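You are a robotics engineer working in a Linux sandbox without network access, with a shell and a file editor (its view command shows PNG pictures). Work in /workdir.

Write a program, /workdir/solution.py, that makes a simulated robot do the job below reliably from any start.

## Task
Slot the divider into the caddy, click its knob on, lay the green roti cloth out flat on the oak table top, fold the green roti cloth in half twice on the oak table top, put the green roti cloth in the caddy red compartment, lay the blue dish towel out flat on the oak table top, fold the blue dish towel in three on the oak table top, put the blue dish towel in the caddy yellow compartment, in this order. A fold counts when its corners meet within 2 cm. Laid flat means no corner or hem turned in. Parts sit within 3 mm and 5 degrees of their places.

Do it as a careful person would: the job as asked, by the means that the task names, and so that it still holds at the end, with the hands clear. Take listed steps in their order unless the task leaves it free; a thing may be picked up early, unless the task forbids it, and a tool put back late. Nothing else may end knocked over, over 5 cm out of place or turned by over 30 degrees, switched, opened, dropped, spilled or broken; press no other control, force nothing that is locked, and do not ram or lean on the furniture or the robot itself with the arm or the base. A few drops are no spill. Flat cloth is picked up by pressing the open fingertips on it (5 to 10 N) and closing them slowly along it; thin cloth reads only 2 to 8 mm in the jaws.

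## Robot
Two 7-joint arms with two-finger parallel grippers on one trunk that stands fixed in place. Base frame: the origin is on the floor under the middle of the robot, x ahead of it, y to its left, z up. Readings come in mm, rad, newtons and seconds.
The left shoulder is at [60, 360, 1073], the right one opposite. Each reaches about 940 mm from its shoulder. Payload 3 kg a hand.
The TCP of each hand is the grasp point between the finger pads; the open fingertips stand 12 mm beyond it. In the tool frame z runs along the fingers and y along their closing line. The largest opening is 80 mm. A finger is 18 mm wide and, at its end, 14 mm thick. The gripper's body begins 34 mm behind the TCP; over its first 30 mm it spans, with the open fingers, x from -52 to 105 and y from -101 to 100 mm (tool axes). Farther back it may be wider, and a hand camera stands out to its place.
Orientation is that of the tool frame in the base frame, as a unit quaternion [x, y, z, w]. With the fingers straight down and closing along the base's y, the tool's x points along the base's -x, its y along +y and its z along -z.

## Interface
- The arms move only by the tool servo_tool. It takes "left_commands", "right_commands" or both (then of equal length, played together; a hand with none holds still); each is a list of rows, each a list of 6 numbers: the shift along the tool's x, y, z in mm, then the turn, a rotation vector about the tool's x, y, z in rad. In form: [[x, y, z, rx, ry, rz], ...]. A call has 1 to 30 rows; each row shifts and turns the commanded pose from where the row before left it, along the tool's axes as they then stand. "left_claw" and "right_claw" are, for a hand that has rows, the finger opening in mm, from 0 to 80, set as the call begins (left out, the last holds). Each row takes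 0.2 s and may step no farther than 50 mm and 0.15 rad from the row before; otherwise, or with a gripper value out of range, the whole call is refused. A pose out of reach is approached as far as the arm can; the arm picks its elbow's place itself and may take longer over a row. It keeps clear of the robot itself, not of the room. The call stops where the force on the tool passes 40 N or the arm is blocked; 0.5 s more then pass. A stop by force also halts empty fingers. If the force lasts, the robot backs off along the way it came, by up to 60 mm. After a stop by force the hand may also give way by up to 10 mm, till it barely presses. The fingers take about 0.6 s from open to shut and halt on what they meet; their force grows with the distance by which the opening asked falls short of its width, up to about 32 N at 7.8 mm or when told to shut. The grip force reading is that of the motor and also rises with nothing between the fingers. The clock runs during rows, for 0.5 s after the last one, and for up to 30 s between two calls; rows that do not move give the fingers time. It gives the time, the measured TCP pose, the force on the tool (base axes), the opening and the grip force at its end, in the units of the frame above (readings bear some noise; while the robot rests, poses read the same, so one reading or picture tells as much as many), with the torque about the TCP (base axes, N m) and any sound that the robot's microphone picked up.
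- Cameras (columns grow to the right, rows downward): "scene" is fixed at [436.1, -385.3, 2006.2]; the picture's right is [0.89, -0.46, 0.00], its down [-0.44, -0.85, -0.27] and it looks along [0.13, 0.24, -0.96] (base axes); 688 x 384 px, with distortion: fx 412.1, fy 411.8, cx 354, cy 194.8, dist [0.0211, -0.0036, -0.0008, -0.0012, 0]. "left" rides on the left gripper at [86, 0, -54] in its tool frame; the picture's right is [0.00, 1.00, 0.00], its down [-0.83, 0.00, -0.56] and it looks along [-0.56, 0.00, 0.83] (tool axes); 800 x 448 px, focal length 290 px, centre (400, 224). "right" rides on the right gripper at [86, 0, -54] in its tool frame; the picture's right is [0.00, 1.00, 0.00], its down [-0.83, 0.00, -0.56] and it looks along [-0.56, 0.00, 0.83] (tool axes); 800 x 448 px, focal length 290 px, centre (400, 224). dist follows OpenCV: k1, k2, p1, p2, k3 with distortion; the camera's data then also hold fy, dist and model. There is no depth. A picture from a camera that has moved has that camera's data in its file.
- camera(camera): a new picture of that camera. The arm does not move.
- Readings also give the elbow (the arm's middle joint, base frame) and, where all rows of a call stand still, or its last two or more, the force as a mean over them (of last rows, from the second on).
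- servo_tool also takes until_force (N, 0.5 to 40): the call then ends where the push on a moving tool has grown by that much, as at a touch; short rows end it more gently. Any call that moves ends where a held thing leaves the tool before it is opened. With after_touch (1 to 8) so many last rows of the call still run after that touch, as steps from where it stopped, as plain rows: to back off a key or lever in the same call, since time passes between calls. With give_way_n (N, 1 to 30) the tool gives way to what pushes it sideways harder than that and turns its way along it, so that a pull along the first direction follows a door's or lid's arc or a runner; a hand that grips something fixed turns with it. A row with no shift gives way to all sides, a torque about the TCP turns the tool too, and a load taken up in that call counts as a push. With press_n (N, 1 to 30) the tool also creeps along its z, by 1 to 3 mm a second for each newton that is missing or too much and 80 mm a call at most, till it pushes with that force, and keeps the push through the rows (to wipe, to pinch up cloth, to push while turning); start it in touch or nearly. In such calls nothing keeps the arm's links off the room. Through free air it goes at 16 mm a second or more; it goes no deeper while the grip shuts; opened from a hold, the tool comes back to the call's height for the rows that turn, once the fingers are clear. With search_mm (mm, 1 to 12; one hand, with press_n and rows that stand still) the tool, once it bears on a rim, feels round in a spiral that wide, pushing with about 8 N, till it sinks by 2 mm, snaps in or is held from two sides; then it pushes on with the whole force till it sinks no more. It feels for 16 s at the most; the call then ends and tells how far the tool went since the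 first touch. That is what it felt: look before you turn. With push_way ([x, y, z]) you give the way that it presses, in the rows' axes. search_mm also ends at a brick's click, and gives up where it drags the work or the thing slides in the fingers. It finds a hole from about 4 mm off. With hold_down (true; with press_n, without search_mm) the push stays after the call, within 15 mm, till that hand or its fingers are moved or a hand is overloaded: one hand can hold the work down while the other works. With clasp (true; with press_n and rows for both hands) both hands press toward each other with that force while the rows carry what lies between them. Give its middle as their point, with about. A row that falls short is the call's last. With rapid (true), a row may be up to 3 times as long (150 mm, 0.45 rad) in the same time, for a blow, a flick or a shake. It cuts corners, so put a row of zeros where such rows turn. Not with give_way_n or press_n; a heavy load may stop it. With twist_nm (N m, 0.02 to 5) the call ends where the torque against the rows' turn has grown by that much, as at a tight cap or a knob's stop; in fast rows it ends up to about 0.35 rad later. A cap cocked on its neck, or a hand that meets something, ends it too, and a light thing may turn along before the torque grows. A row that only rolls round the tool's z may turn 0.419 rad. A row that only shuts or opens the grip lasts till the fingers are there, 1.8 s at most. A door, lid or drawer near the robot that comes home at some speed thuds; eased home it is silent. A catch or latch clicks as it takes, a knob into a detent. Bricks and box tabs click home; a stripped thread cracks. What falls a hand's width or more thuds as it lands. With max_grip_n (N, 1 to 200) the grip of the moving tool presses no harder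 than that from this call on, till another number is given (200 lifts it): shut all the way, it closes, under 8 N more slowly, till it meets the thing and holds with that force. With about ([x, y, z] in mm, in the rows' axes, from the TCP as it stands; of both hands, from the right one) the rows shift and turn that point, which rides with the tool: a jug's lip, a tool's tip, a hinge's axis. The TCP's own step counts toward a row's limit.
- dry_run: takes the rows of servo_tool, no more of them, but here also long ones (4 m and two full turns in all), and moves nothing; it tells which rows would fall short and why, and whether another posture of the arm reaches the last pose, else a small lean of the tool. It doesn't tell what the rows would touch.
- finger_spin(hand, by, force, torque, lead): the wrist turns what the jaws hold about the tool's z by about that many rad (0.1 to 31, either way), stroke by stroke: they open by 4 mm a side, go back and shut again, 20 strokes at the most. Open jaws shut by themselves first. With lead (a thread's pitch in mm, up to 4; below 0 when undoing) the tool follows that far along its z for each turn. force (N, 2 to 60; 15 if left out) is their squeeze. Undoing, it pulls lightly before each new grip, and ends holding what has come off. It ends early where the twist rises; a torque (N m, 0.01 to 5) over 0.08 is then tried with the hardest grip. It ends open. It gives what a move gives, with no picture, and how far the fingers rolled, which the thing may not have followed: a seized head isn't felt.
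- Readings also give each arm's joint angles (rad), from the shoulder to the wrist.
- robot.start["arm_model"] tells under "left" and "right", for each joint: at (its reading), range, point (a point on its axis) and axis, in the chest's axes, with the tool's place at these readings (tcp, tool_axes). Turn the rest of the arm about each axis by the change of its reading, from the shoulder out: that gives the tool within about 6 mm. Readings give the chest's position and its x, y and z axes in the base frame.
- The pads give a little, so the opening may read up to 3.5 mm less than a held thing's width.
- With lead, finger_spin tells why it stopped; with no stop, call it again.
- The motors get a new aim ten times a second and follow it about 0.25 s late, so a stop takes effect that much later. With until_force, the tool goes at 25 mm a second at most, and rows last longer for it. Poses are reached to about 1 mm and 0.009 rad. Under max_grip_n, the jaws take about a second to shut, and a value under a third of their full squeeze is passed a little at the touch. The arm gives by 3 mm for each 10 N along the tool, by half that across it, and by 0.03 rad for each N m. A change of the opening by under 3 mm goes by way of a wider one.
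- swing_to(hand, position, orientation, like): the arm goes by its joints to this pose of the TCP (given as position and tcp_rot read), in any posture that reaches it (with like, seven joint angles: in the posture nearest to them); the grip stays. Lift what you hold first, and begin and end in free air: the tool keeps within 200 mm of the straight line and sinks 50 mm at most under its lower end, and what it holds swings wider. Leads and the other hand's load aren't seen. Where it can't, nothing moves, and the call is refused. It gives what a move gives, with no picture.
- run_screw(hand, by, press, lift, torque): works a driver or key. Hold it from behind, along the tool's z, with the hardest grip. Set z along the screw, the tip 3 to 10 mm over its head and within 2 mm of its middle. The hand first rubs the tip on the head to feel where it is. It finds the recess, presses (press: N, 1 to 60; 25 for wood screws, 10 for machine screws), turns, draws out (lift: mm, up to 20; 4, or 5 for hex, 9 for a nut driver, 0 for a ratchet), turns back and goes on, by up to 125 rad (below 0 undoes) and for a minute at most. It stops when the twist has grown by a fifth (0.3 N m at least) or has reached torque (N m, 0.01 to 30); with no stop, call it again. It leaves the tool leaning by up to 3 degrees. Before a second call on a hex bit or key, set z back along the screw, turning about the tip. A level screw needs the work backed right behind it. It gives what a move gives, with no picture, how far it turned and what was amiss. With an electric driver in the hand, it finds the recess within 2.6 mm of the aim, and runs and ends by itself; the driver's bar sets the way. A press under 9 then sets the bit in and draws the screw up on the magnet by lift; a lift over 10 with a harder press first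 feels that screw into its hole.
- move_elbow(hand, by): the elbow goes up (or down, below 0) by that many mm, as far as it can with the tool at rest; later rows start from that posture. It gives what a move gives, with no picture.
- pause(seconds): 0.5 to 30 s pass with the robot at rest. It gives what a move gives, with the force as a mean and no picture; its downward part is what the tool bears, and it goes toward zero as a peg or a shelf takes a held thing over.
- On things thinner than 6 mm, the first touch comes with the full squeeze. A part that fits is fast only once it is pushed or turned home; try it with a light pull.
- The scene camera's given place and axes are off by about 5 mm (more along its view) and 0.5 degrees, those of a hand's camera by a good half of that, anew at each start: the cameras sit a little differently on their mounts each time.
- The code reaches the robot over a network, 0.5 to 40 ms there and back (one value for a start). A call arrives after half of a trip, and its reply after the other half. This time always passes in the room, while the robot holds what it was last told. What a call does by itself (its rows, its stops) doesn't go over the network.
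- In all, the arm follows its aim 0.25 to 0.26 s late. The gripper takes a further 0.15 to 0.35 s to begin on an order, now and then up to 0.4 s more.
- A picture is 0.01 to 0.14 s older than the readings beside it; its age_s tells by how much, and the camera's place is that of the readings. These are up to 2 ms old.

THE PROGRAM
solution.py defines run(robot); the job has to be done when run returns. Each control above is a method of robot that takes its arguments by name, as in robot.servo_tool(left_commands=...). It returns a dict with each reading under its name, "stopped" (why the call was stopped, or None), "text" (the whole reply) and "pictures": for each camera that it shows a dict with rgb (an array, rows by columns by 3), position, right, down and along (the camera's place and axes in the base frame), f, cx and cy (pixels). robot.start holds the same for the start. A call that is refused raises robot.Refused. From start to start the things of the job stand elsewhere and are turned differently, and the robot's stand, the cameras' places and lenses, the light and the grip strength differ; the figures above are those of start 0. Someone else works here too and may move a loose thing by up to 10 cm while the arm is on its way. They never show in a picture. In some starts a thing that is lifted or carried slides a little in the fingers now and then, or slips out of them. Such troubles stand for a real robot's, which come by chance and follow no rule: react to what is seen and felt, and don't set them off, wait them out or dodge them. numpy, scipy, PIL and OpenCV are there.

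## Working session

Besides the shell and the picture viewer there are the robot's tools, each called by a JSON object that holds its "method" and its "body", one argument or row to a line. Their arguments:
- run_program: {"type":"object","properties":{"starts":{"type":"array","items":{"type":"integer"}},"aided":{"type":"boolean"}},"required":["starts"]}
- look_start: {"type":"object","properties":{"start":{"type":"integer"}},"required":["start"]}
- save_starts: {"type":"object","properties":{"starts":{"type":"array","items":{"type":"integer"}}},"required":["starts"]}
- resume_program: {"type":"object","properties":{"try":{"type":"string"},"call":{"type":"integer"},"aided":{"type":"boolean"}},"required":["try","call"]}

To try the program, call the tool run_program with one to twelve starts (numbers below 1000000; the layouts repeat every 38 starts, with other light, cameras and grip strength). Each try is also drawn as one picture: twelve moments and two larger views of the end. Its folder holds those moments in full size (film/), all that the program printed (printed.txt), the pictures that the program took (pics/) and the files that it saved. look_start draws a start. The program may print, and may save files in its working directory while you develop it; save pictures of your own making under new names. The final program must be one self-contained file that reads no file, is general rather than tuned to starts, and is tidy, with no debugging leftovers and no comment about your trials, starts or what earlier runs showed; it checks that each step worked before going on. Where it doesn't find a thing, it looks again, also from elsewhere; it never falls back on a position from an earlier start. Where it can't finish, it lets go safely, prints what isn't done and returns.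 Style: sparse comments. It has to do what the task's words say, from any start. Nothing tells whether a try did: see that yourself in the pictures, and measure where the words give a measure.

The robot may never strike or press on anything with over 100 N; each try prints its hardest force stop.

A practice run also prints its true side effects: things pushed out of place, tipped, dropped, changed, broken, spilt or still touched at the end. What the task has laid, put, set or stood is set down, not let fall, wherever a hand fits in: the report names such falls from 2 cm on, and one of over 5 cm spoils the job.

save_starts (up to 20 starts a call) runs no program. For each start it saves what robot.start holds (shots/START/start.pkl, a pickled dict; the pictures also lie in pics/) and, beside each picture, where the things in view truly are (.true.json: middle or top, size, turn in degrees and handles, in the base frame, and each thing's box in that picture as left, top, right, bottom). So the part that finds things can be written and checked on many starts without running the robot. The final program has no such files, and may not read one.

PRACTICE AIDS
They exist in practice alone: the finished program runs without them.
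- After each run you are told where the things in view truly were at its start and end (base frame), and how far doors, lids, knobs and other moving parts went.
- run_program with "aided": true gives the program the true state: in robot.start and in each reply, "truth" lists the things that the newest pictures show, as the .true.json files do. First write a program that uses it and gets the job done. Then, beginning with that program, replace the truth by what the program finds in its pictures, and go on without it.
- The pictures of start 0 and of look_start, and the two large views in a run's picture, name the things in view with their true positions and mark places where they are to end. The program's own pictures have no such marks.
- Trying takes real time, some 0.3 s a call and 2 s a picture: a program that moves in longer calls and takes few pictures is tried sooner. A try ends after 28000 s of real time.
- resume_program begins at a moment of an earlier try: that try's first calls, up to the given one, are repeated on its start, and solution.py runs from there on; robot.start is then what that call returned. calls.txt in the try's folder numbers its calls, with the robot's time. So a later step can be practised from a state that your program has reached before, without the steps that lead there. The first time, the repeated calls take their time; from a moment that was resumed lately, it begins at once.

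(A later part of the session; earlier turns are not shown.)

```bash
cd /workdir; cat dev/p0_core.py; cat dev/p2_rigid.py
```

```text
import itertools
import math
from functools import partial

import cv2
import numpy as np
from scipy import ndimage, optimize
from scipy.spatial.transform import Rotation as Rot

HANDS = ('left', 'right')
OTHER = {'left': 'right', 'right': 'left'}
SIDE = {'left': 1, 'right': -1}
UP = np.array([0.0, 0.0, 1.0])
DOWN = np.diag([-1.0, 1.0, -1.0])
CAMERA_AT = np.array([86.0, 0.0, -54.0])
TIP = 12.0
TOP = 730.0
STRETCH = 708.0


class Trouble(Exception):
    pass


def vec(*a):
    return np.array(a, float)


def at(p, z):
    return vec(p[0], p[1], z)


def norm(v):
    return float(np.linalg.norm(v))


def unit(v):
    return np.asarray(v, float) / (norm(v) + 1e-12)


def heading(v):
    return math.atan2(v[1], v[0])


def way(a):
    return vec(math.cos(a), math.sin(a))


def perp(v):
    return vec(-v[1], v[0])


def wrap(a, period=2 * math.pi):
    return (a + period / 2) % period - period / 2


def turn(axis, angle):
    return Rot.from_rotvec(unit(axis) * angle).as_matrix()


def tool(yaw=0.0, lean=0.0, toward=None):
    """Fingers down, camera looking toward yaw; the fingers then lean to that heading or to `toward`."""
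    t = yaw if toward is None else toward
    return turn(vec(math.sin(t), -math.cos(t), 0), lean) @ turn(UP, yaw) @ DOWN


def yaw_of(R):
    M = R @ DOWN
    return math.atan2(M[1, 0] - M[0, 1], M[0, 0] + M[1, 1])


def disc(r):
    return cv2.getStructuringElement(cv2.MORPH_ELLIPSE, (2 * int(r) + 1,) * 2)


def morph(mask, op, r):
    return cv2.morphologyEx(mask.astype(np.uint8), op, disc(r)) > 0


def blur(img, sigma):
    return cv2.GaussianBlur(img.astype(np.float32), (0, 0), sigma)


class View:
    """A hand camera's picture, with the camera's pose corrected by its mount error."""

    def __init__(self, pic, tcp, width, mount):
        self.rgb = pic['rgb']
        self.f, self.centre = pic['f'], vec(pic['cx'], pic['cy']) - 0.5
        self.told = np.array(pic['position'], float), np.array([pic['right'], pic['down'], pic['along']], float).T
        self.tcp, self.width = tcp, width
        self.remount(mount)

    def remount(self, mount):
        p, A = self.told
        self.origin, self.axes = p + A @ mount[:3], A @ Rot.from_rotvec(mount[3:6]).as_matrix()

    def project(self, P):
        c = (np.asarray(P, float) - self.origin) @ self.axes
        return np.where(c[..., 2:] > 5, self.centre + self.f * c[..., :2] / np.maximum(c[..., 2:], 5), -1e4)

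    def ray(self, uv):
        q = (np.asarray(uv, float) - self.centre) / self.f
        return np.concatenate([q, np.ones_like(q[..., :1])], -1) @ self.axes.T

    def hit(self, uv, z):
        d = self.ray(uv)
        return self.origin + d * (z - self.origin[2]) / np.minimum(d[..., 2:], -1e-3)

    def clear(self, uv):
        """Pixels inside the picture that the fingers do not cover."""
        h, w = self.rgb.shape[:2]
        u, v = uv[..., 0], uv[..., 1]
        side = np.abs(u - self.centre[0])
        free = (v < 290) | (side < 1.35 * self.width - 18) | (side > 1.5 * self.width + 62 + 0.9 * (v - 290))
        return free & (u > 1) & (u < w - 2) & (v > 1) & (v < h - 2)

    def plan(self, lo, hi, z, cell=1.0):
        """The picture laid on the level z: columns run along x from lo, rows along y."""
        X, Y = np.meshgrid(np.arange(lo[0], hi[0], cell), np.arange(lo[1], hi[1], cell))
        uv = self.project(np.dstack([X, Y, np.full_like(X, z)])).astype(np.float32)
        return cv2.remap(self.rgb, uv, None, cv2.INTER_LINEAR), self.clear(uv)


class Arms:
    def __init__(self, robot):
        self.robot = robot
        self.read = robot.start
        self.aim = {h: self.pose(h) for h in HANDS}
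        self.mount = {h: np.zeros(6) for h in HANDS}
        chest = np.array(robot.start['chest position'], float)
        self.shoulder = {h: chest + robot.start['arm_model'][h]['point'][0] for h in HANDS}

    def pose(self, h):
        return np.array(self.read[h + '_position'], float), Rot.from_quat(self.read[h + '_tcp_rot']).as_matrix()

    def width(self, h):
        return self.read[h + '_width']

    def force(self, h):
        return np.array(self.read.get(h + '_mean force', self.read[h + '_ft_force']), float)

    def wrist(self, h, p, R):
        back = p - 207 * R[:, 2]
        out = back - self.shoulder[h]
        return back - 88 * unit(out - R[:, 2] * (out @ R[:, 2]))

    def spare(self, h, p, R):
        """How much reach is left at this pose."""
        d = norm(self.wrist(h, p, R) - self.shoulder[h])
        return min(STRETCH - d, d - 235)

    def roll(self, h, p, R):
        """The last joint's turn away from the middle of its range."""
        return wrap(yaw_of(R) - heading(p - self.shoulder[h]) + SIDE[h] * 0.785)

    def radius(self, h, p):
        return norm(p[:2] - self.shoulder[h][:2])

    def line(self, h, a, b, step=48.0, rows=1):
        (p, R), (q, S) = a, b
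        swing = wrap(heading(q - self.shoulder[h]) - heading(p - self.shoulder[h]))
        spin = self.roll(h, q, S) - self.roll(h, p, R) + swing
        leans = [Rot.from_matrix(M @ (turn(UP, yaw_of(M)) @ DOWN).T).as_rotvec() for M in (R, S)]
        n = max(rows, math.ceil(max(norm(q - p) / step, math.hypot(spin, norm(leans[1] - leans[0])) / 0.135)))
        return [(p + (q - p) * t, Rot.from_rotvec(leans[0] * (1 - t) + leans[1] * t).as_matrix()
                 @ turn(UP, yaw_of(R) + spin * t) @ DOWN) for t in np.arange(1, n + 1) / n]

    def route(self, stops, step=48.0):
        """Row-by-row poses through stops, each a dict of hand: pose; the hands keep pace."""
        now = {h: self.aim[h] for stop in stops for h in stop}
        paths = {h: [] for h in now}
        for stop in filter(None, stops):
            goal = {**now, **stop}
            n = max(len(self.line(h, now[h], goal[h], step)) for h in now)
            for h in now:
                paths[h] += self.line(h, now[h], goal[h], step, n)
            now = goal
        return paths

    def rows(self, h, path):
        out = []
        for (p, R), (q, S) in zip([self.aim[h]] + path, path):
            out.append([float(v) for v in np.r_[R.T @ (q - p), Rot.from_matrix(R.T @ S).as_rotvec()]])
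        return out

    def play(self, paths, claw=None, **options):
        """Run the paths; True if they were run to their end."""
        for k in range(0, len(next(iter(paths.values()))), 30):
            args = dict(options)
            for h, path in paths.items():
                args[h + '_commands'] = self.rows(h, path[k:k + 30])
                opening = claw.get(h) if isinstance(claw, dict) else claw
                if opening is not None and k == 0:
                    args[h + '_claw'] = float(opening)
            self.read = self.robot.servo_tool(**args)
            done = not self.read['stopped'] and 'out of reach' not in self.read['text']
            for h, path in paths.items():
                exact = done and 'press_n' not in options
                p, R = path[k:k + 30][-1]
                q, S = self.pose(h)
                self.aim[h] = (p if exact else q), (R if exact or Rot.from_matrix(R.T @ S).magnitude() < 0.025 else S)
            if not done:
                say(self, 'ended')  #dbg
                return False
        return True

    def move(self, *stops, step=48.0, **options):
        if not self.play(self.route(stops, step), **options):
            raise Trouble(self.read['stopped'] or 'a pose was out of reach')

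    def feel(self, stop, newtons, step=10.0):
        """Move toward stop until something pushes back; True if it did."""
        return not self.play(self.route([stop], step), until_force=newtons) and bool(self.read['stopped'])

    def corrected(self, h, pose):
        """The pose to ask for so that the hand, with its present error, gets to this one."""
        (p, R), (q, S) = self.aim[h], self.pose(h)
        return pose[0] + p - q, R @ S.T @ pose[1]

    def steer(self, h, pose, newtons):
        return self.feel({h: self.corrected(h, pose)}, newtons, 5.0)

    def can(self, *stops):
        paths = self.route(stops, 120.0)
        every = -(-len(next(iter(paths.values()))) // 30)
        args = {h + '_commands': self.rows(h, path[::-every][::-1]) for h, path in paths.items()}
        text = self.robot.dry_run(**args)['text']
        if 'fall short' in text: log('dry', text[:300])  #dbg
        return 'fall short' not in text

    def rise(self, height=125):
        return {h: (at(p, max(TOP + height, p[2])), R) for h, (p, R) in self.aim.items()}

    def shifted(self, hands, by):
        return {h: (self.aim[h][0] + by, self.aim[h][1]) for h in hands}

    def hold(self, hands, rows=1, **options):
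        return self.play({h: [self.aim[h]] * rows for h in hands}, **options)

    def stretched(self, h, p, R, most=0.35):
        """The pose, leaning outward as far as the reach calls for."""
        axis = np.cross(p - self.shoulder[h], UP)
        for lean in np.arange(0, most + 0.01, 0.025):
            S = turn(axis, lean) @ R
            if self.spare(h, p, S) > 6:
                break
        return p, S

    def nearer(self, h, p, R):
        """The pose, drawn toward the middle of the hand's reach as far as need be."""
        home = self.shoulder[h] + vec(500, 0, 0)
        while self.spare(h, p, R) < 12 and norm((home - p)[:2]) > 20:
            p = p + at(10 * unit((home - p)[:2]), 0)
        return p, R

    def untwist(self, h, p, R):
        """Swing to a pose in the plain elbow-up posture."""
        like = [-SIDE[h] * heading(p - self.shoulder[h]), 0.1, 0.0, 2.1, 0.0, 0.95, SIDE[h] * self.roll(h, p, R) - 0.785]
        self.read = self.robot.swing_to(hand=h, position=p.tolist(), orientation=Rot.from_matrix(R).as_quat().tolist(), like=like)
        self.aim[h] = self.pose(h)
        say(self, 'untwist')  #dbg

    def relax(self):
        """Undo a twist that has crept into an upper arm."""
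        for h in HANDS:
            if abs(self.read[h + '_joint angles'][2]) > 1.1:
                print('relax', end=' ')  #dbg
                self.untwist(h, *self.aim[h])

    def look(self, h):
        reply = self.robot.camera(camera=h)
        self.truth = reply.get('truth')  #dbg
        view = View(reply['pictures'][h], self.pose(h), self.width(h), self.mount[h])
        keep(view, h)  #dbg
        return view


PARK = {'left': (vec(500, 440, 980), tool(-0.9)), 'right': (vec(480, -420, 960), tool(0.9))}
HAND = np.array([[x, y, z] for x in np.linspace(-52, 105, 13) for y in np.linspace(-100, 100, 15) for z in (-34, -64)
                 if abs(x) < 30 or abs(y) < 55])


def hand_shape(opening):
    """Points on the hand's body and on its fingers, in the tool frame."""
    fingers = [(x, side * (opening / 2 + y), z) for x in (-9, 9) for side in (-1, 1) for y, z in ((0, TIP), (14, TIP), (22, -12), (28, -30))]
    return np.vstack([HAND, fingers])


def eye(place, R):
    """The pose that brings the hand's camera to this place."""
    return place - R @ CAMERA_AT, R


def lengthways(pose):
    return pose[1][:, 0] * np.sign(pose[1][1, 0])


class Bench:
    """The table and the caddy on it, and the fitting of the caddy's parts by the right hand."""

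    def __init__(self, arms):
        self.arms = arms
        self.holder = self.knob = None
        self.views = []

    def inside(self, x, y, z):
        return self.caddy[0] + self.caddy[1] @ vec(x, y, z)

    def watch(self):
        """Where the left hand sees the slot from the side."""
        return eye(self.inside(0, 440, 185), tool(-math.pi / 2, 0.62))

    def find_caddy(self):
        a, above = self.arms, vec(440, -330)
        for elsewhere in (vec(600, -250), vec(400, -450), vec(450, -150), vec(600, -450)):
            a.move(a.rise(200), {'right': eye(at(above, TOP + 450), tool(0, -0.3)), 'left': eye(vec(480, 330, TOP + 470), tool(0, -0.35))}, claw=80)
            view = a.look('right')
            rough = spot_caddy(view, TOP)
            pose, share = align([view], CADDY, lambda x: nudged(rough, x[:3], UP * x[3]), vec(20, 20, 8, 0.1)) if rough else (None, 0)
            log('find caddy', share * 100, pose and pose[0])  #dbg
            if share > 0.7:
                self.caddy = at(pose[0], TOP), pose[1]
                return view
            centred = rough and rough[0][:2] - vec(90, 0)
            above = centred if rough and norm(centred - above) > 30 else elsewhere
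        raise Trouble('the caddy is not in sight')

    def survey(self):
        """Find the table and the caddy, and learn from the caddy how the hand cameras sit."""
        a = self.arms
        views = {'right': [self.find_caddy()], 'left': [a.look('left')]}
        for stop in ({'right': (self.inside(30, -110, 230), tool(1.57)), 'left': a.stretched('left', self.inside(0, 230, 250), tool(-1.57))},
                     {'right': (self.inside(60, 0, 240), tool(3.0, -0.15)), 'left': self.watch()}):
            a.move(stop)
            for h in HANDS:
                views[h].append(a.look(h))
        rough = self.caddy

        def place(x):
            for h, mount in zip(HANDS, (x[4:10], x[10:])):
                a.mount[h] = mount
                for view in views[h]:
                    view.remount(mount)
            return nudged(rough, x[:3], UP * x[3])
        spread = np.r_[10, 10, 0.1, 0.01, np.tile(np.repeat([0.6, 0.001], 3), 2)]
        self.caddy, share = align(views['left'][1:] + views['right'], CADDY, place, spread, (16, 10, 6, 4, 2.5))
        log('caddy', self.caddy[0], yaw_of(self.caddy[1] @ DOWN) * 573, share * 100, *[m * np.repeat([1, 57.3], 3) for m in a.mount.values()])  #dbg
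        if share < 0.7:
            raise Trouble('the views of the caddy do not agree')
        self.table = spot_table([views[h][0] for h in HANDS], self.caddy)
        self.views = views['right'] + views['left']
        self.knob = self.sighted(KNOB, self.views)

    def refit(self, view):
        """Follow the caddy, which slides easily; False if it is not where it was."""
        pose, share = standing([view], CADDY, self.caddy, reaches=(5, 3, 2.5))
        log('refit', pose[0] * 10, yaw_of(pose[1] @ DOWN) * 573, share * 100)  #dbg
        if share > 0.45 and (norm(pose[0] - self.caddy[0]) > 1.2 or abs(yaw_of(pose[1] @ self.caddy[1].T @ DOWN)) > 0.008):
            self.caddy = pose
        return share > 0.45

    def side_view(self):
        """The left camera's view of the slot, with the caddy found anew if it has been moved."""
        a = self.arms
        view = a.look('left')
        if not self.refit(view):
            a.move({'left': eye(vec(480, self.caddy[0][1] + 400, TOP + 430), tool(-math.pi / 2, 0))})
            above = a.look('left')
            rough = spot_caddy(above, self.caddy[0][2])
            self.caddy = standing([above], CADDY, rough)[0] if rough else self.caddy
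            a.move({'left': self.watch()})
            view = a.look('left')
            if not self.refit(view):
                raise Trouble('the caddy is lost from sight')
        return view

    def sighted(self, shape, views):
        spot, reaches = (spot_knob, (6, 4, 2.5)) if shape is KNOB else (spot_divider, (40, 20, 10, 6, 4, 2.5))
        for view in views:
            fits = [standing([view], shape, pose, reaches=reaches) for pose in spot(view, self.caddy)]
            fits = [(pose, share) for pose, share in fits if share > 0.8 and (abs(pose[0][:2] - self.table) < TABLE).all()]
            log('sighted', *[(int(100 * s), p[0].round(1).tolist()) for p, s in fits])  #dbg
            if fits:
                return max(fits, key=lambda fit: fit[1])[0]

    def search(self, shape):
        """Look for a thing that stands on the table, from one place after another."""
        a = self.arms
        for place in ((-20, -130, 340), (0, -300, 330), (0, 30, 300), (-200, -50, 400), (-200, -350, 400)):
            a.move(a.rise(), {'right': a.nearer('right', *eye(at(self.table, TOP) + place, tool(0, -0.2))), 'left': PARK['left']}, claw=80)
            pose = self.sighted(shape, [a.look('right')])
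            if pose:
                return pose
        raise Trouble('it is not standing anywhere in sight')

    def room(self, P, hollow=False):
        """How far these points stay from the table, the wall behind it and the things on it."""
        boxes = [(self.holder, vec(110, 30, -9)), (self.knob, vec(25, 25, 13))]
        parts = [((0, 0), at(HALF, RIM + 1))]
        if hollow:
            parts = [((side * (HALF[0] - 4), 0), (8, HALF[1], RIM)) for side in (-1, 1)] + [((0, side * (HALF[1] - 4)), (HALF[0], 8, RIM)) for side in (-1, 1)]
            parts += [((0, SLOT), (HALF[0], 8, FLOOR + 2 * BOARD[2])), ((0, SLOT), (18, 18, ON_PEG + 13))]
        boxes += [((self.inside(*xy, 0), self.caddy[1]), np.array(half)) for xy, half in parts]
        gaps = [P[:, 2] - TOP + 10 * hollow, self.table[0] + TABLE[0] - 5 - P[:, 0]]
        for thing, half in boxes:
            if thing:
                gaps.append((abs((P - thing[0]) @ thing[1]) * vec(1, 1, 0) + (P[:, 2:] - thing[0][2]) * UP - half).max(1))
        return np.min(gaps)

    def easiest(self, ways, opening):
        """Of grips with their costs, the cheapest that is in reach and has room on its way in."""
        best = math.inf, None
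        for cost, p, R in sorted(ways, key=lambda w: w[0]):
            cost += max(0, 4 - self.arms.spare('right', p, R))
            if cost < best[0]:
                cost += max(0, 6 - min(self.room(p + (hand_shape(opening) - back * UP) @ R.T) for back in (0, 20, 40))) / 3
                best = min(best, (cost, (p, R)), key=lambda b: b[0])
        return best[1]

    def divider_grip(self, pose):
        along, ways = lengthways(pose), []
        for roll in np.arange(0, 0.7, 0.025):
            for pitch in (0, -0.1, 0.1, -0.2, 0.2):
                R = turn(along, -roll) @ turn(np.cross(UP, along), pitch) @ tool(heading(along))
                ways += [(5 * roll + abs(pitch) + abs(shift) / 90, pose[0] + shift * along + UP * (BOARD[2] - 10 + 6 * roll), R) for shift in range(-75, 76, 15)]
        return self.easiest(ways, 36)

    def knob_grip(self, pose):
        p = pose[0] + UP * 9.5
        out = heading(p - self.arms.shoulder['right'])
        return self.easiest([(lean + abs(yaw) / 30, p, tool(out + yaw, lean, out)) for yaw in (0, -0.8, 0.8, 1.57, 2.35, math.pi)
                             for lean in (np.arange(0, 0.95, 0.05) if yaw in (0, math.pi) else [0])], 48)

    def take(self, shape, pose, grip, opening, width):
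        """Close in on a thing, look again, grip it and ease it up; gives its pose and the hand's, or None."""
        a = self.arms
        for height in (110, 60):
            p, R = grip(pose)
            a.move(a.rise() if height > 100 else {}, {'right': (p - height * R[:, 2], R), 'left': PARK['left']}, claw=80)
            pose, share = standing([a.look('right')], shape, pose, reaches=(14, 8, 5, 3))
            log('close', pose[0] * 10, share * 100)  #dbg
            truth(a, 'near', pose)  #dbg
            if share < 0.5:
                return None
        p, R = grip(pose)
        a.move({'right': (p - 55 * R[:, 2], R)}, claw=opening)
        a.move({'right': (p - 36 * R[:, 2], R)})
        if a.feel({'right': (p, R)}, 6):
            a.move({'right': (p - 60 * R[:, 2], R)})
            return None
        a.steer('right', (p, R), 6)
        a.hold(['right'], 1, claw=0)
        say(a, 'gripped')  #dbg
        hand = a.pose('right')
        if abs(a.width('right') - width) < 4:
            a.play(a.route([{'right': (p - 28 * R[:, 2], R)}], 10))
            say(a, 'lifted')  #dbg
        if abs(a.width('right') - width) < 4:
            a.move({'right': (at(p - 60 * R[:, 2], TOP + 135), R)}, step=30)
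            return pose, hand

    def in_hand(self, shape, local, views, spread):
        """Where the held thing now sits in the right hand's frame."""
        hand = self.arms.pose('right')
        pose, share = edgewise(views, shape, carried(hand, local), hand[1][:, 1], spread, reaches=(16, 10, 6, 4, 2.5))
        found = carried(inverse(hand), pose)
        log('in hand', found[0] * 10, 'moved', (found[0] - local[0]) * 10, Rot.from_matrix(found[1] @ local[1].T).as_rotvec() * 573, share * 100)  #dbg
        truth(self.arms, 'held', pose)  #dbg
        return found if share > 0.25 else local

    def bringing(self, local, x, y, z, slant=np.eye(3)):
        """The right hand's pose that brings the held thing to this place in the caddy."""
        return carried((self.inside(x, y, z), self.caddy[1] @ slant), inverse(local))

    def let_go(self, opening, lower=False):
        a = self.arms
        if lower and 4 < a.width('right') < 30:
            a.feel({'right': (at(a.aim['right'][0], TOP + 20), a.aim['right'][1])}, 4)
        a.hold(['right'], 1, claw=opening)
        a.move(a.shifted(['right'], UP * 90))

    def sits(self, shape, height):
        """Whether the left camera sees this part level in the middle of the slot, at this height."""
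        self.arms.move({'left': self.watch()})
        view = self.side_view()
        home = self.inside(0, SLOT, height), self.caddy[1]
        pose, share = align([view], shape, lambda x: nudged(home, UP * x[0], home[1][:, 1] * x[1]), vec(8, 0.1), (6, 4, 2.5))
        log('sits', (pose[0] - home[0]) * 10, pose[1][2, 0] * 573, share * 100)  #dbg
        truth(self.arms, 'seated', pose)  #dbg
        return share > 0.4 and -6 < pose[0][2] - home[0][2] < 2.5 and abs(pose[1][2, 0]) < (0.15 if shape is KNOB else 0.015)

    def insert(self, local):
        """Work the near end in between its ribs, draw it up to the wall, then work the far end in."""
        a = self.arms
        sway = np.tile([0, 0.5, 1, 0.5, 0, -0.5, -1, -0.5], 2)

        def to(x, near, far, near_aside=0.0, far_aside=0.0):
            slant = turn(UP, (far_aside - near_aside) / (2 * BOARD[0])) @ turn(vec(0, 1, 0), (near - far) / (2 * BOARD[0]))
            return self.bringing(local, x, SLOT + (near_aside + far_aside) / 2, RIM + BOARD[2] + (near + far) / 2, slant)
        a.play(a.route([{'right': to(0, 55, 55), 'left': self.watch()}]))
        for attempt, bias in enumerate((0, 0, 4, -4, 7, -7)):
            a.play(a.route([{'right': to(0, 20, 20)}]))
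            if a.width('right') < 4:
                return False
            local = self.in_hand(DIVIDER, local, [self.side_view()], vec(8, 8, 0.1))
            wide = 2.5 + 0.5 * attempt
            a.play(a.route([{'right': to(2.2, 6, 12)}, {'right': to(2.2, -2, 5)}], 6))
            a.play({'right': [to(2.2, z, 5, y, y) for z, y in zip(np.linspace(-3, -11, 16), wide * sway)]
                    + [to(x, -11, 5) for x in (2.2, 0.5, -1.2)] + [to(-1.2, -11, z) for z in (2, -1)]}, until_force=20)
            say(a, 'dipped')  #dbg
            a.play(a.route([{'right': to(-1, -12, z, 0, y)} for z, y in zip(np.linspace(-3, -12, 16), bias + (wide + 0.5) * sway)] + [{'right': to(0, -14, -14)}]), until_force=20)
            say(a, 'level')  #dbg
            local = self.in_hand(DIVIDER, local, [self.side_view()], vec(8, 8, 0.1))
            p, R = carried(a.pose('right'), local)
            log('ends', p[2] + vec(-1, 1) * BOARD[0] * R[2, 0] - self.inside(0, 0, RIM + BOARD[2])[2])  #dbg
            if p[2] + BOARD[0] * abs(R[2, 0]) < self.inside(0, 0, RIM + BOARD[2] - 8)[2]:
                bottom = to(0, FLOOR - RIM, FLOOR - RIM)
                for newtons in (6, 10, 15):
                    a.feel({'right': (bottom[0] - 2 * UP, bottom[1])}, newtons, 5)
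                    say(a, 'down')  #dbg
                    if a.pose('right')[0][2] < bottom[0][2] + 2.5:
                        return True
            print('RETRY', end=' ')  #dbg
        return False

    def slot_divider(self):
        pose = self.sighted(DIVIDER_ON_OAK, self.views)
        for _ in range(4):
            taken = self.take(DIVIDER_ON_OAK, pose or self.search(DIVIDER_ON_OAK), self.divider_grip, 36, 8)
            if taken:
                self.holder, (p, R) = taken
                along = lengthways(self.holder)
                upright = turn(along, -math.asin(R[2, 1] * np.sign(np.cross(UP, along) @ R[:, 1]))) @ R
                local = carried(inverse((p, upright)), (self.holder[0], turn(UP, heading(along))))
                self.arms.play(self.arms.route([{'right': self.arms.nearer('right', at(self.arms.aim['right'][0], TOP + 150), upright)}]))
                self.insert((local[0] * vec(1, 0, 1), local[1]))
            self.let_go(36, lower=bool(taken) and self.arms.pose('right')[0][2] > TOP + 60)
            if taken and self.sits(DIVIDER, FLOOR + BOARD[2]):
                return
            print('AGAIN', end=' ')  #dbg
            pose = None
        raise Trouble('it would not go in')

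    def push_on(self, local):
        """Bring the knob over the peg and push till it clicks."""
        a = self.arms
        for dx, dy in ((0, 0), (0, 0), (2, 0), (-2, 0), (0, 2), (0, -2)):
            to = lambda z: self.bringing(local, dx, SLOT + dy, ON_PEG + z)
            a.play(a.route([{'right': to(30), 'left': self.watch()}]))
            if a.width('right') < 18:
                return False
            local = self.in_hand(KNOB, local, [self.side_view(), a.look('right')], vec(2, 2, 0.02))
            a.play(a.route([{'right': to(16)}], 6))
            for newtons in (6, 14):
                a.steer('right', to(-3), newtons)
                say(a, 'push')  #dbg
                if 'snap' in a.read['text']:
                    return True
                if a.pose('right')[0][2] > to(6)[0][2]:
                    break
            print('RETRY', end=' ')  #dbg
        return False

    def click_knob(self):
        pose, self.knob = self.knob, None
        for _ in range(4):
            taken = self.take(KNOB, pose or self.search(KNOB), self.knob_grip, 48, 24.5)
            clicked = False
            if taken:
                pose, hand = taken
                local = carried(inverse(hand), (pose[0], turn(UP, wrap(yaw_of(hand[1]), math.pi))))
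                clicked = self.push_on((local[0] * vec(1, 0, 1), local[1]))
            self.let_go(50, lower=bool(taken) and not clicked)
            if taken and self.sits(KNOB, ON_PEG) or clicked:
                return
            print('AGAIN', end=' ')  #dbg
            pose = None
        raise Trouble('it would not click on')
```

```bash
cd /workdir; python dev/gv.py a 220 'flat|free|fold|half|quarter|stowed' 039_start114 039_start117 039_start121 ; python dev/gv.py b 220 'flat|free|fold|half|quarter|stowed' 039_start128 039_start130 039_start135 039_start140 039_start143
```

```text
(no output)
```

View /workdir/view/a.png

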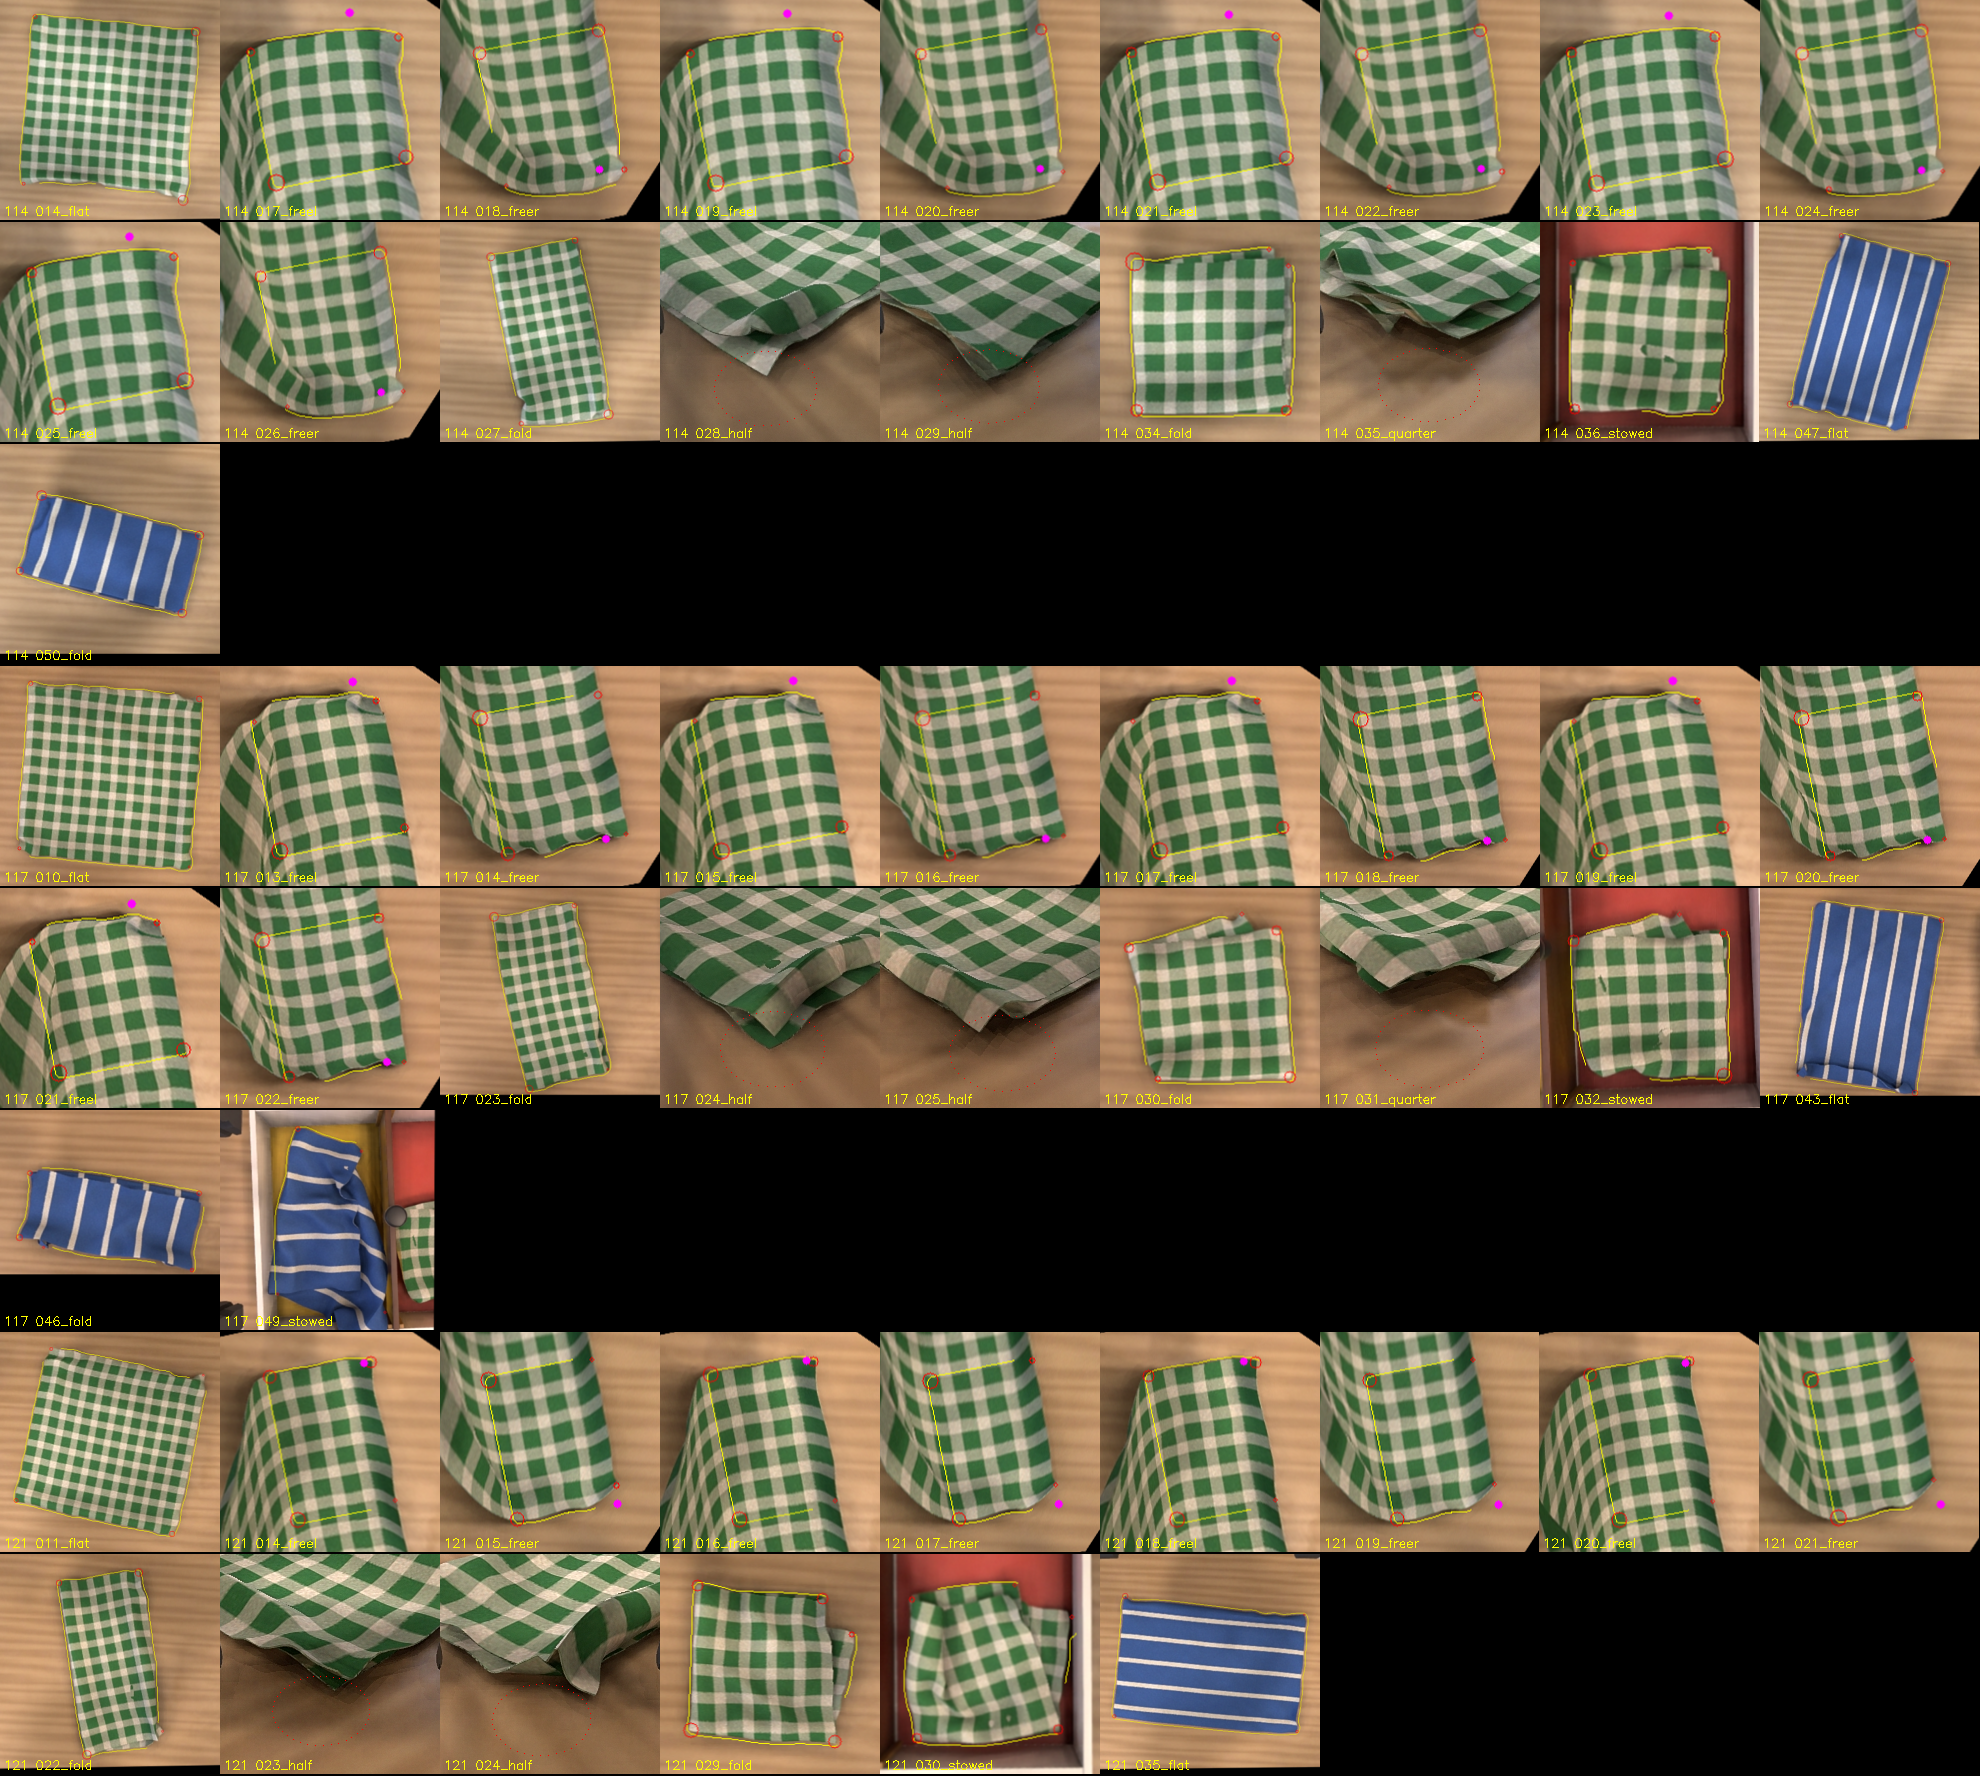

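View /workdir/view/b.png

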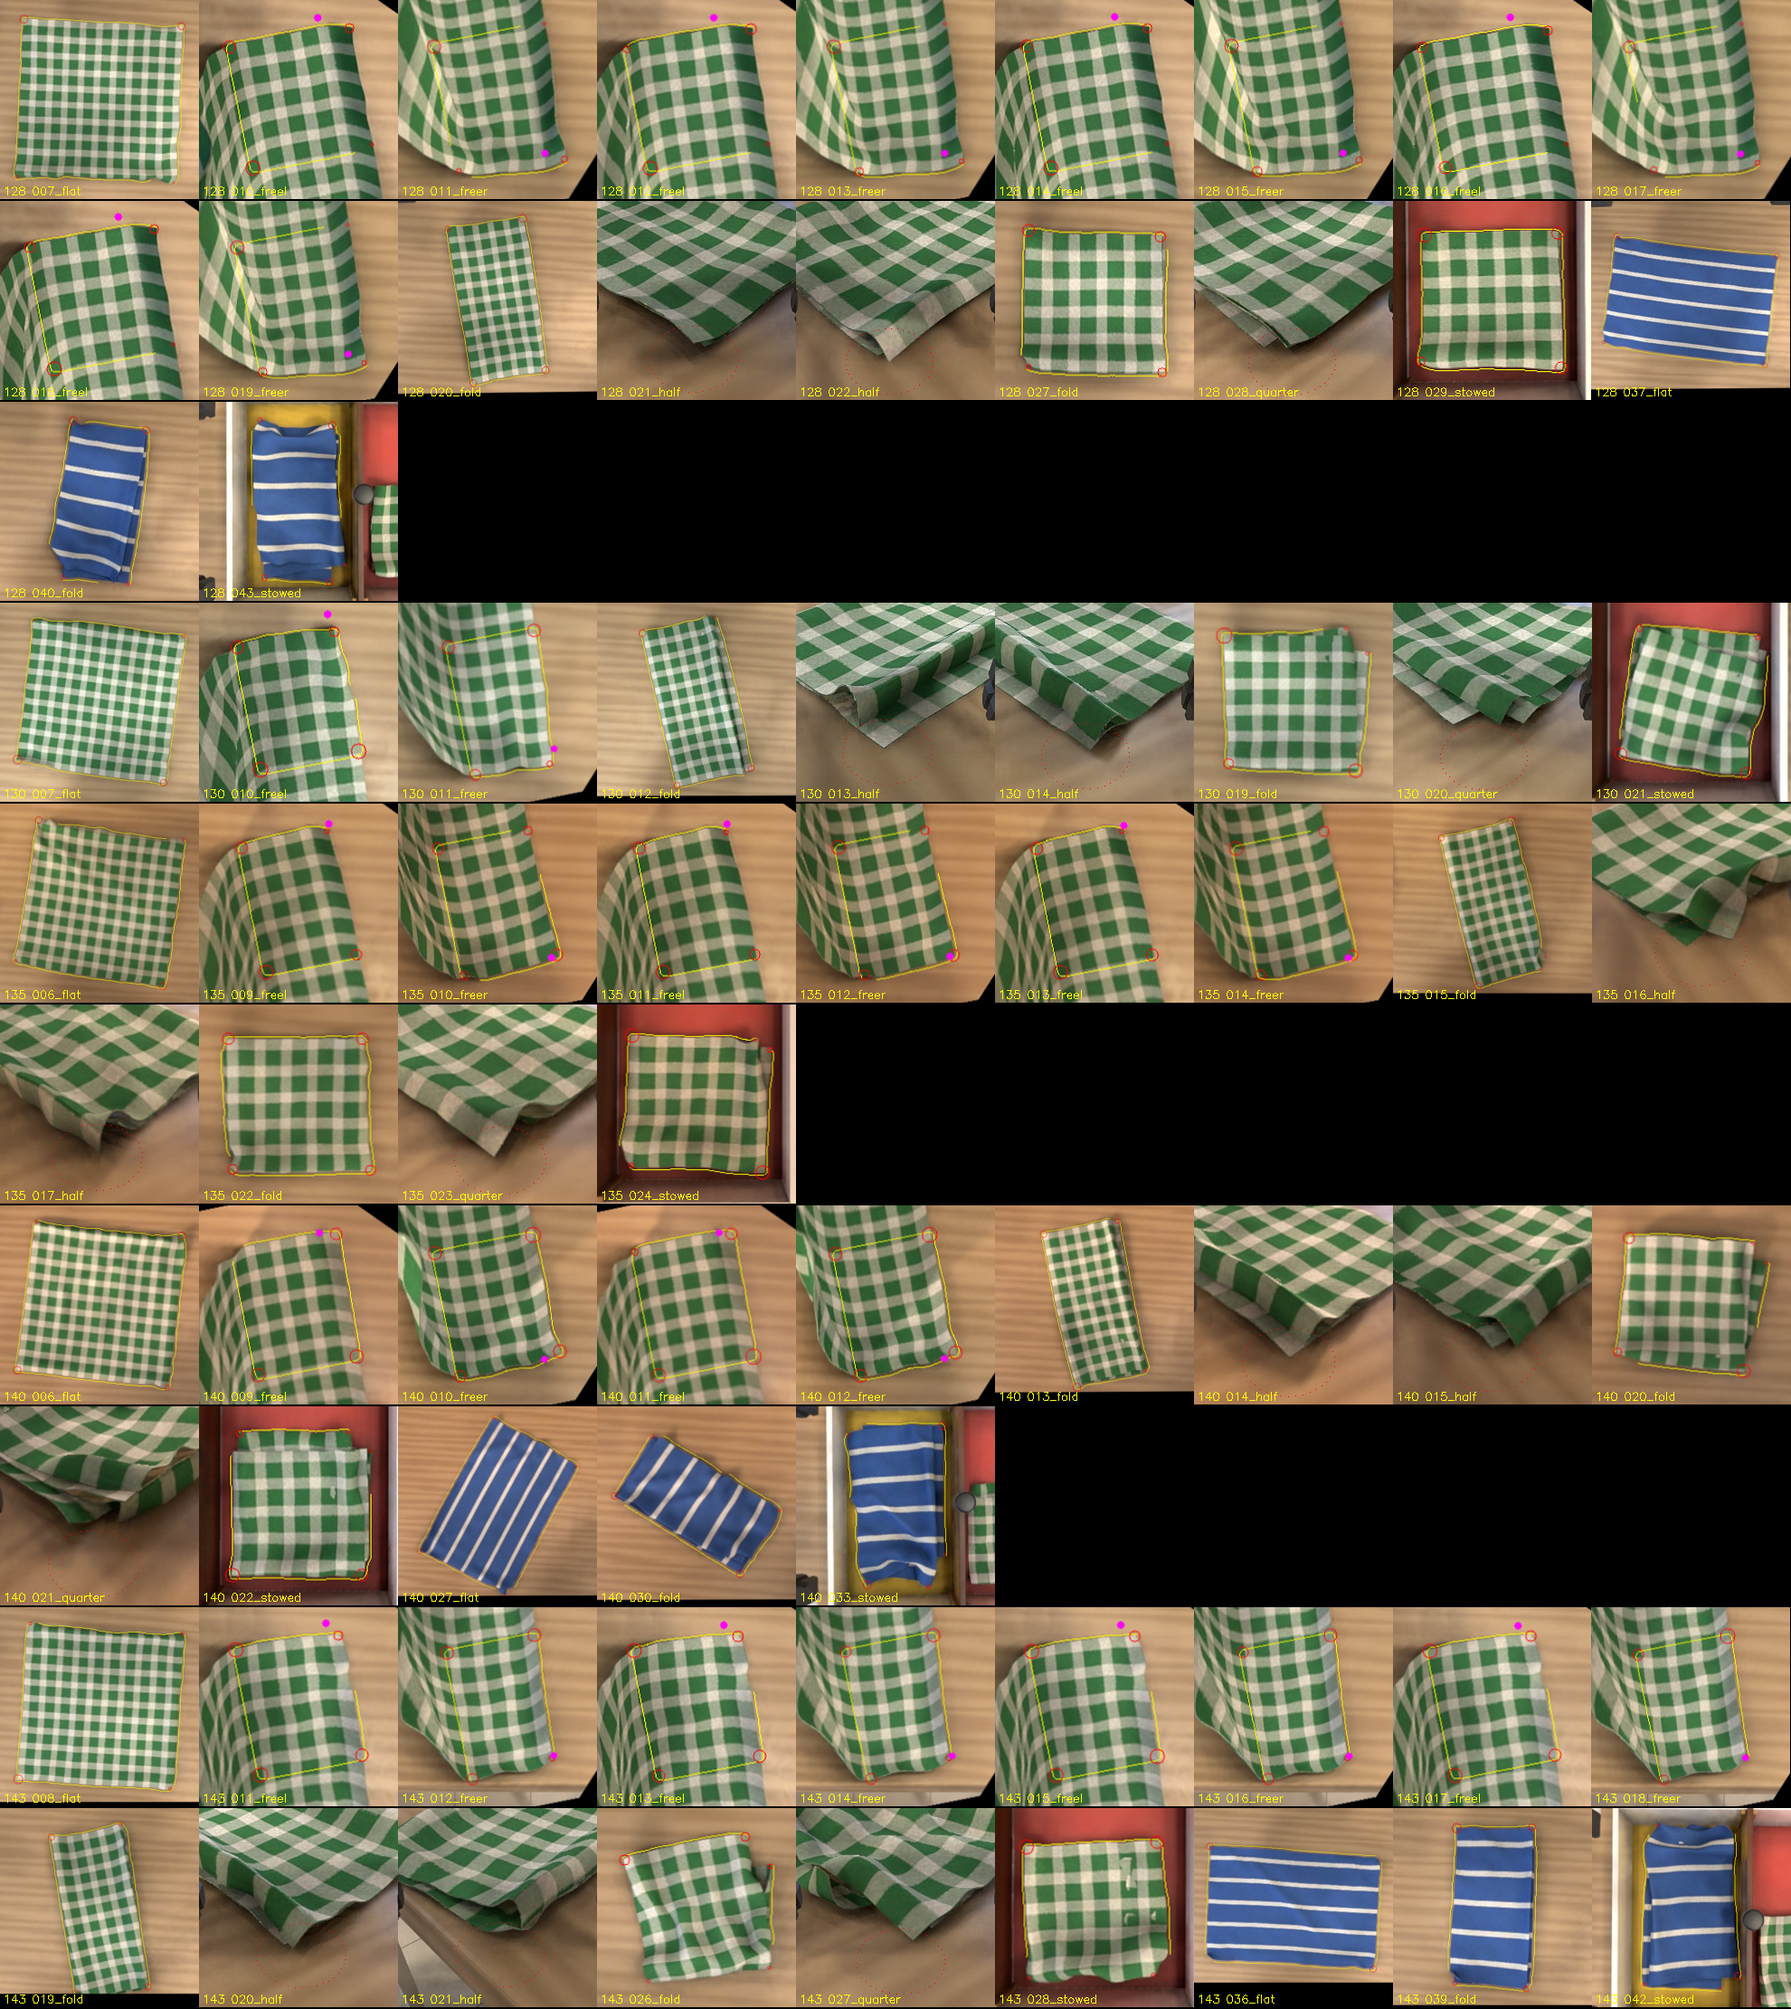

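```bash
cd /workdir; cat > /tmp/v.py <<'E'
import glob,cv2,numpy as np,sys
rows=[]
for d in sorted(glob.glob('/workdir/runs/039_*')):
    ws=sorted(glob.glob(d+'/w*.png'))[2:4]; ps=sorted(glob.glob(d+'/p*hang*.png'))[:2]
    ims=[cv2.imread(f) for f in ws]
    row=[cv2.resize(i,(504,180)) for i in ims]
    row=[np.vstack(row)]+[cv2.resize(cv2.imread(f)[0:448,200:600],(321,360)) for f in ps]
    r=np.hstack(row); cv2.putText(r,d[-3:],(5,20),0,0.7,(0,255,255),2); rows.append(r)
for k in (0,1):
    R=rows[4*k:4*k+4]
    cv2.imwrite('/workdir/view/%s.png'%'ab'[k],np.vstack(R))
E
python /tmp/v.py
```

```text
(no output)
```

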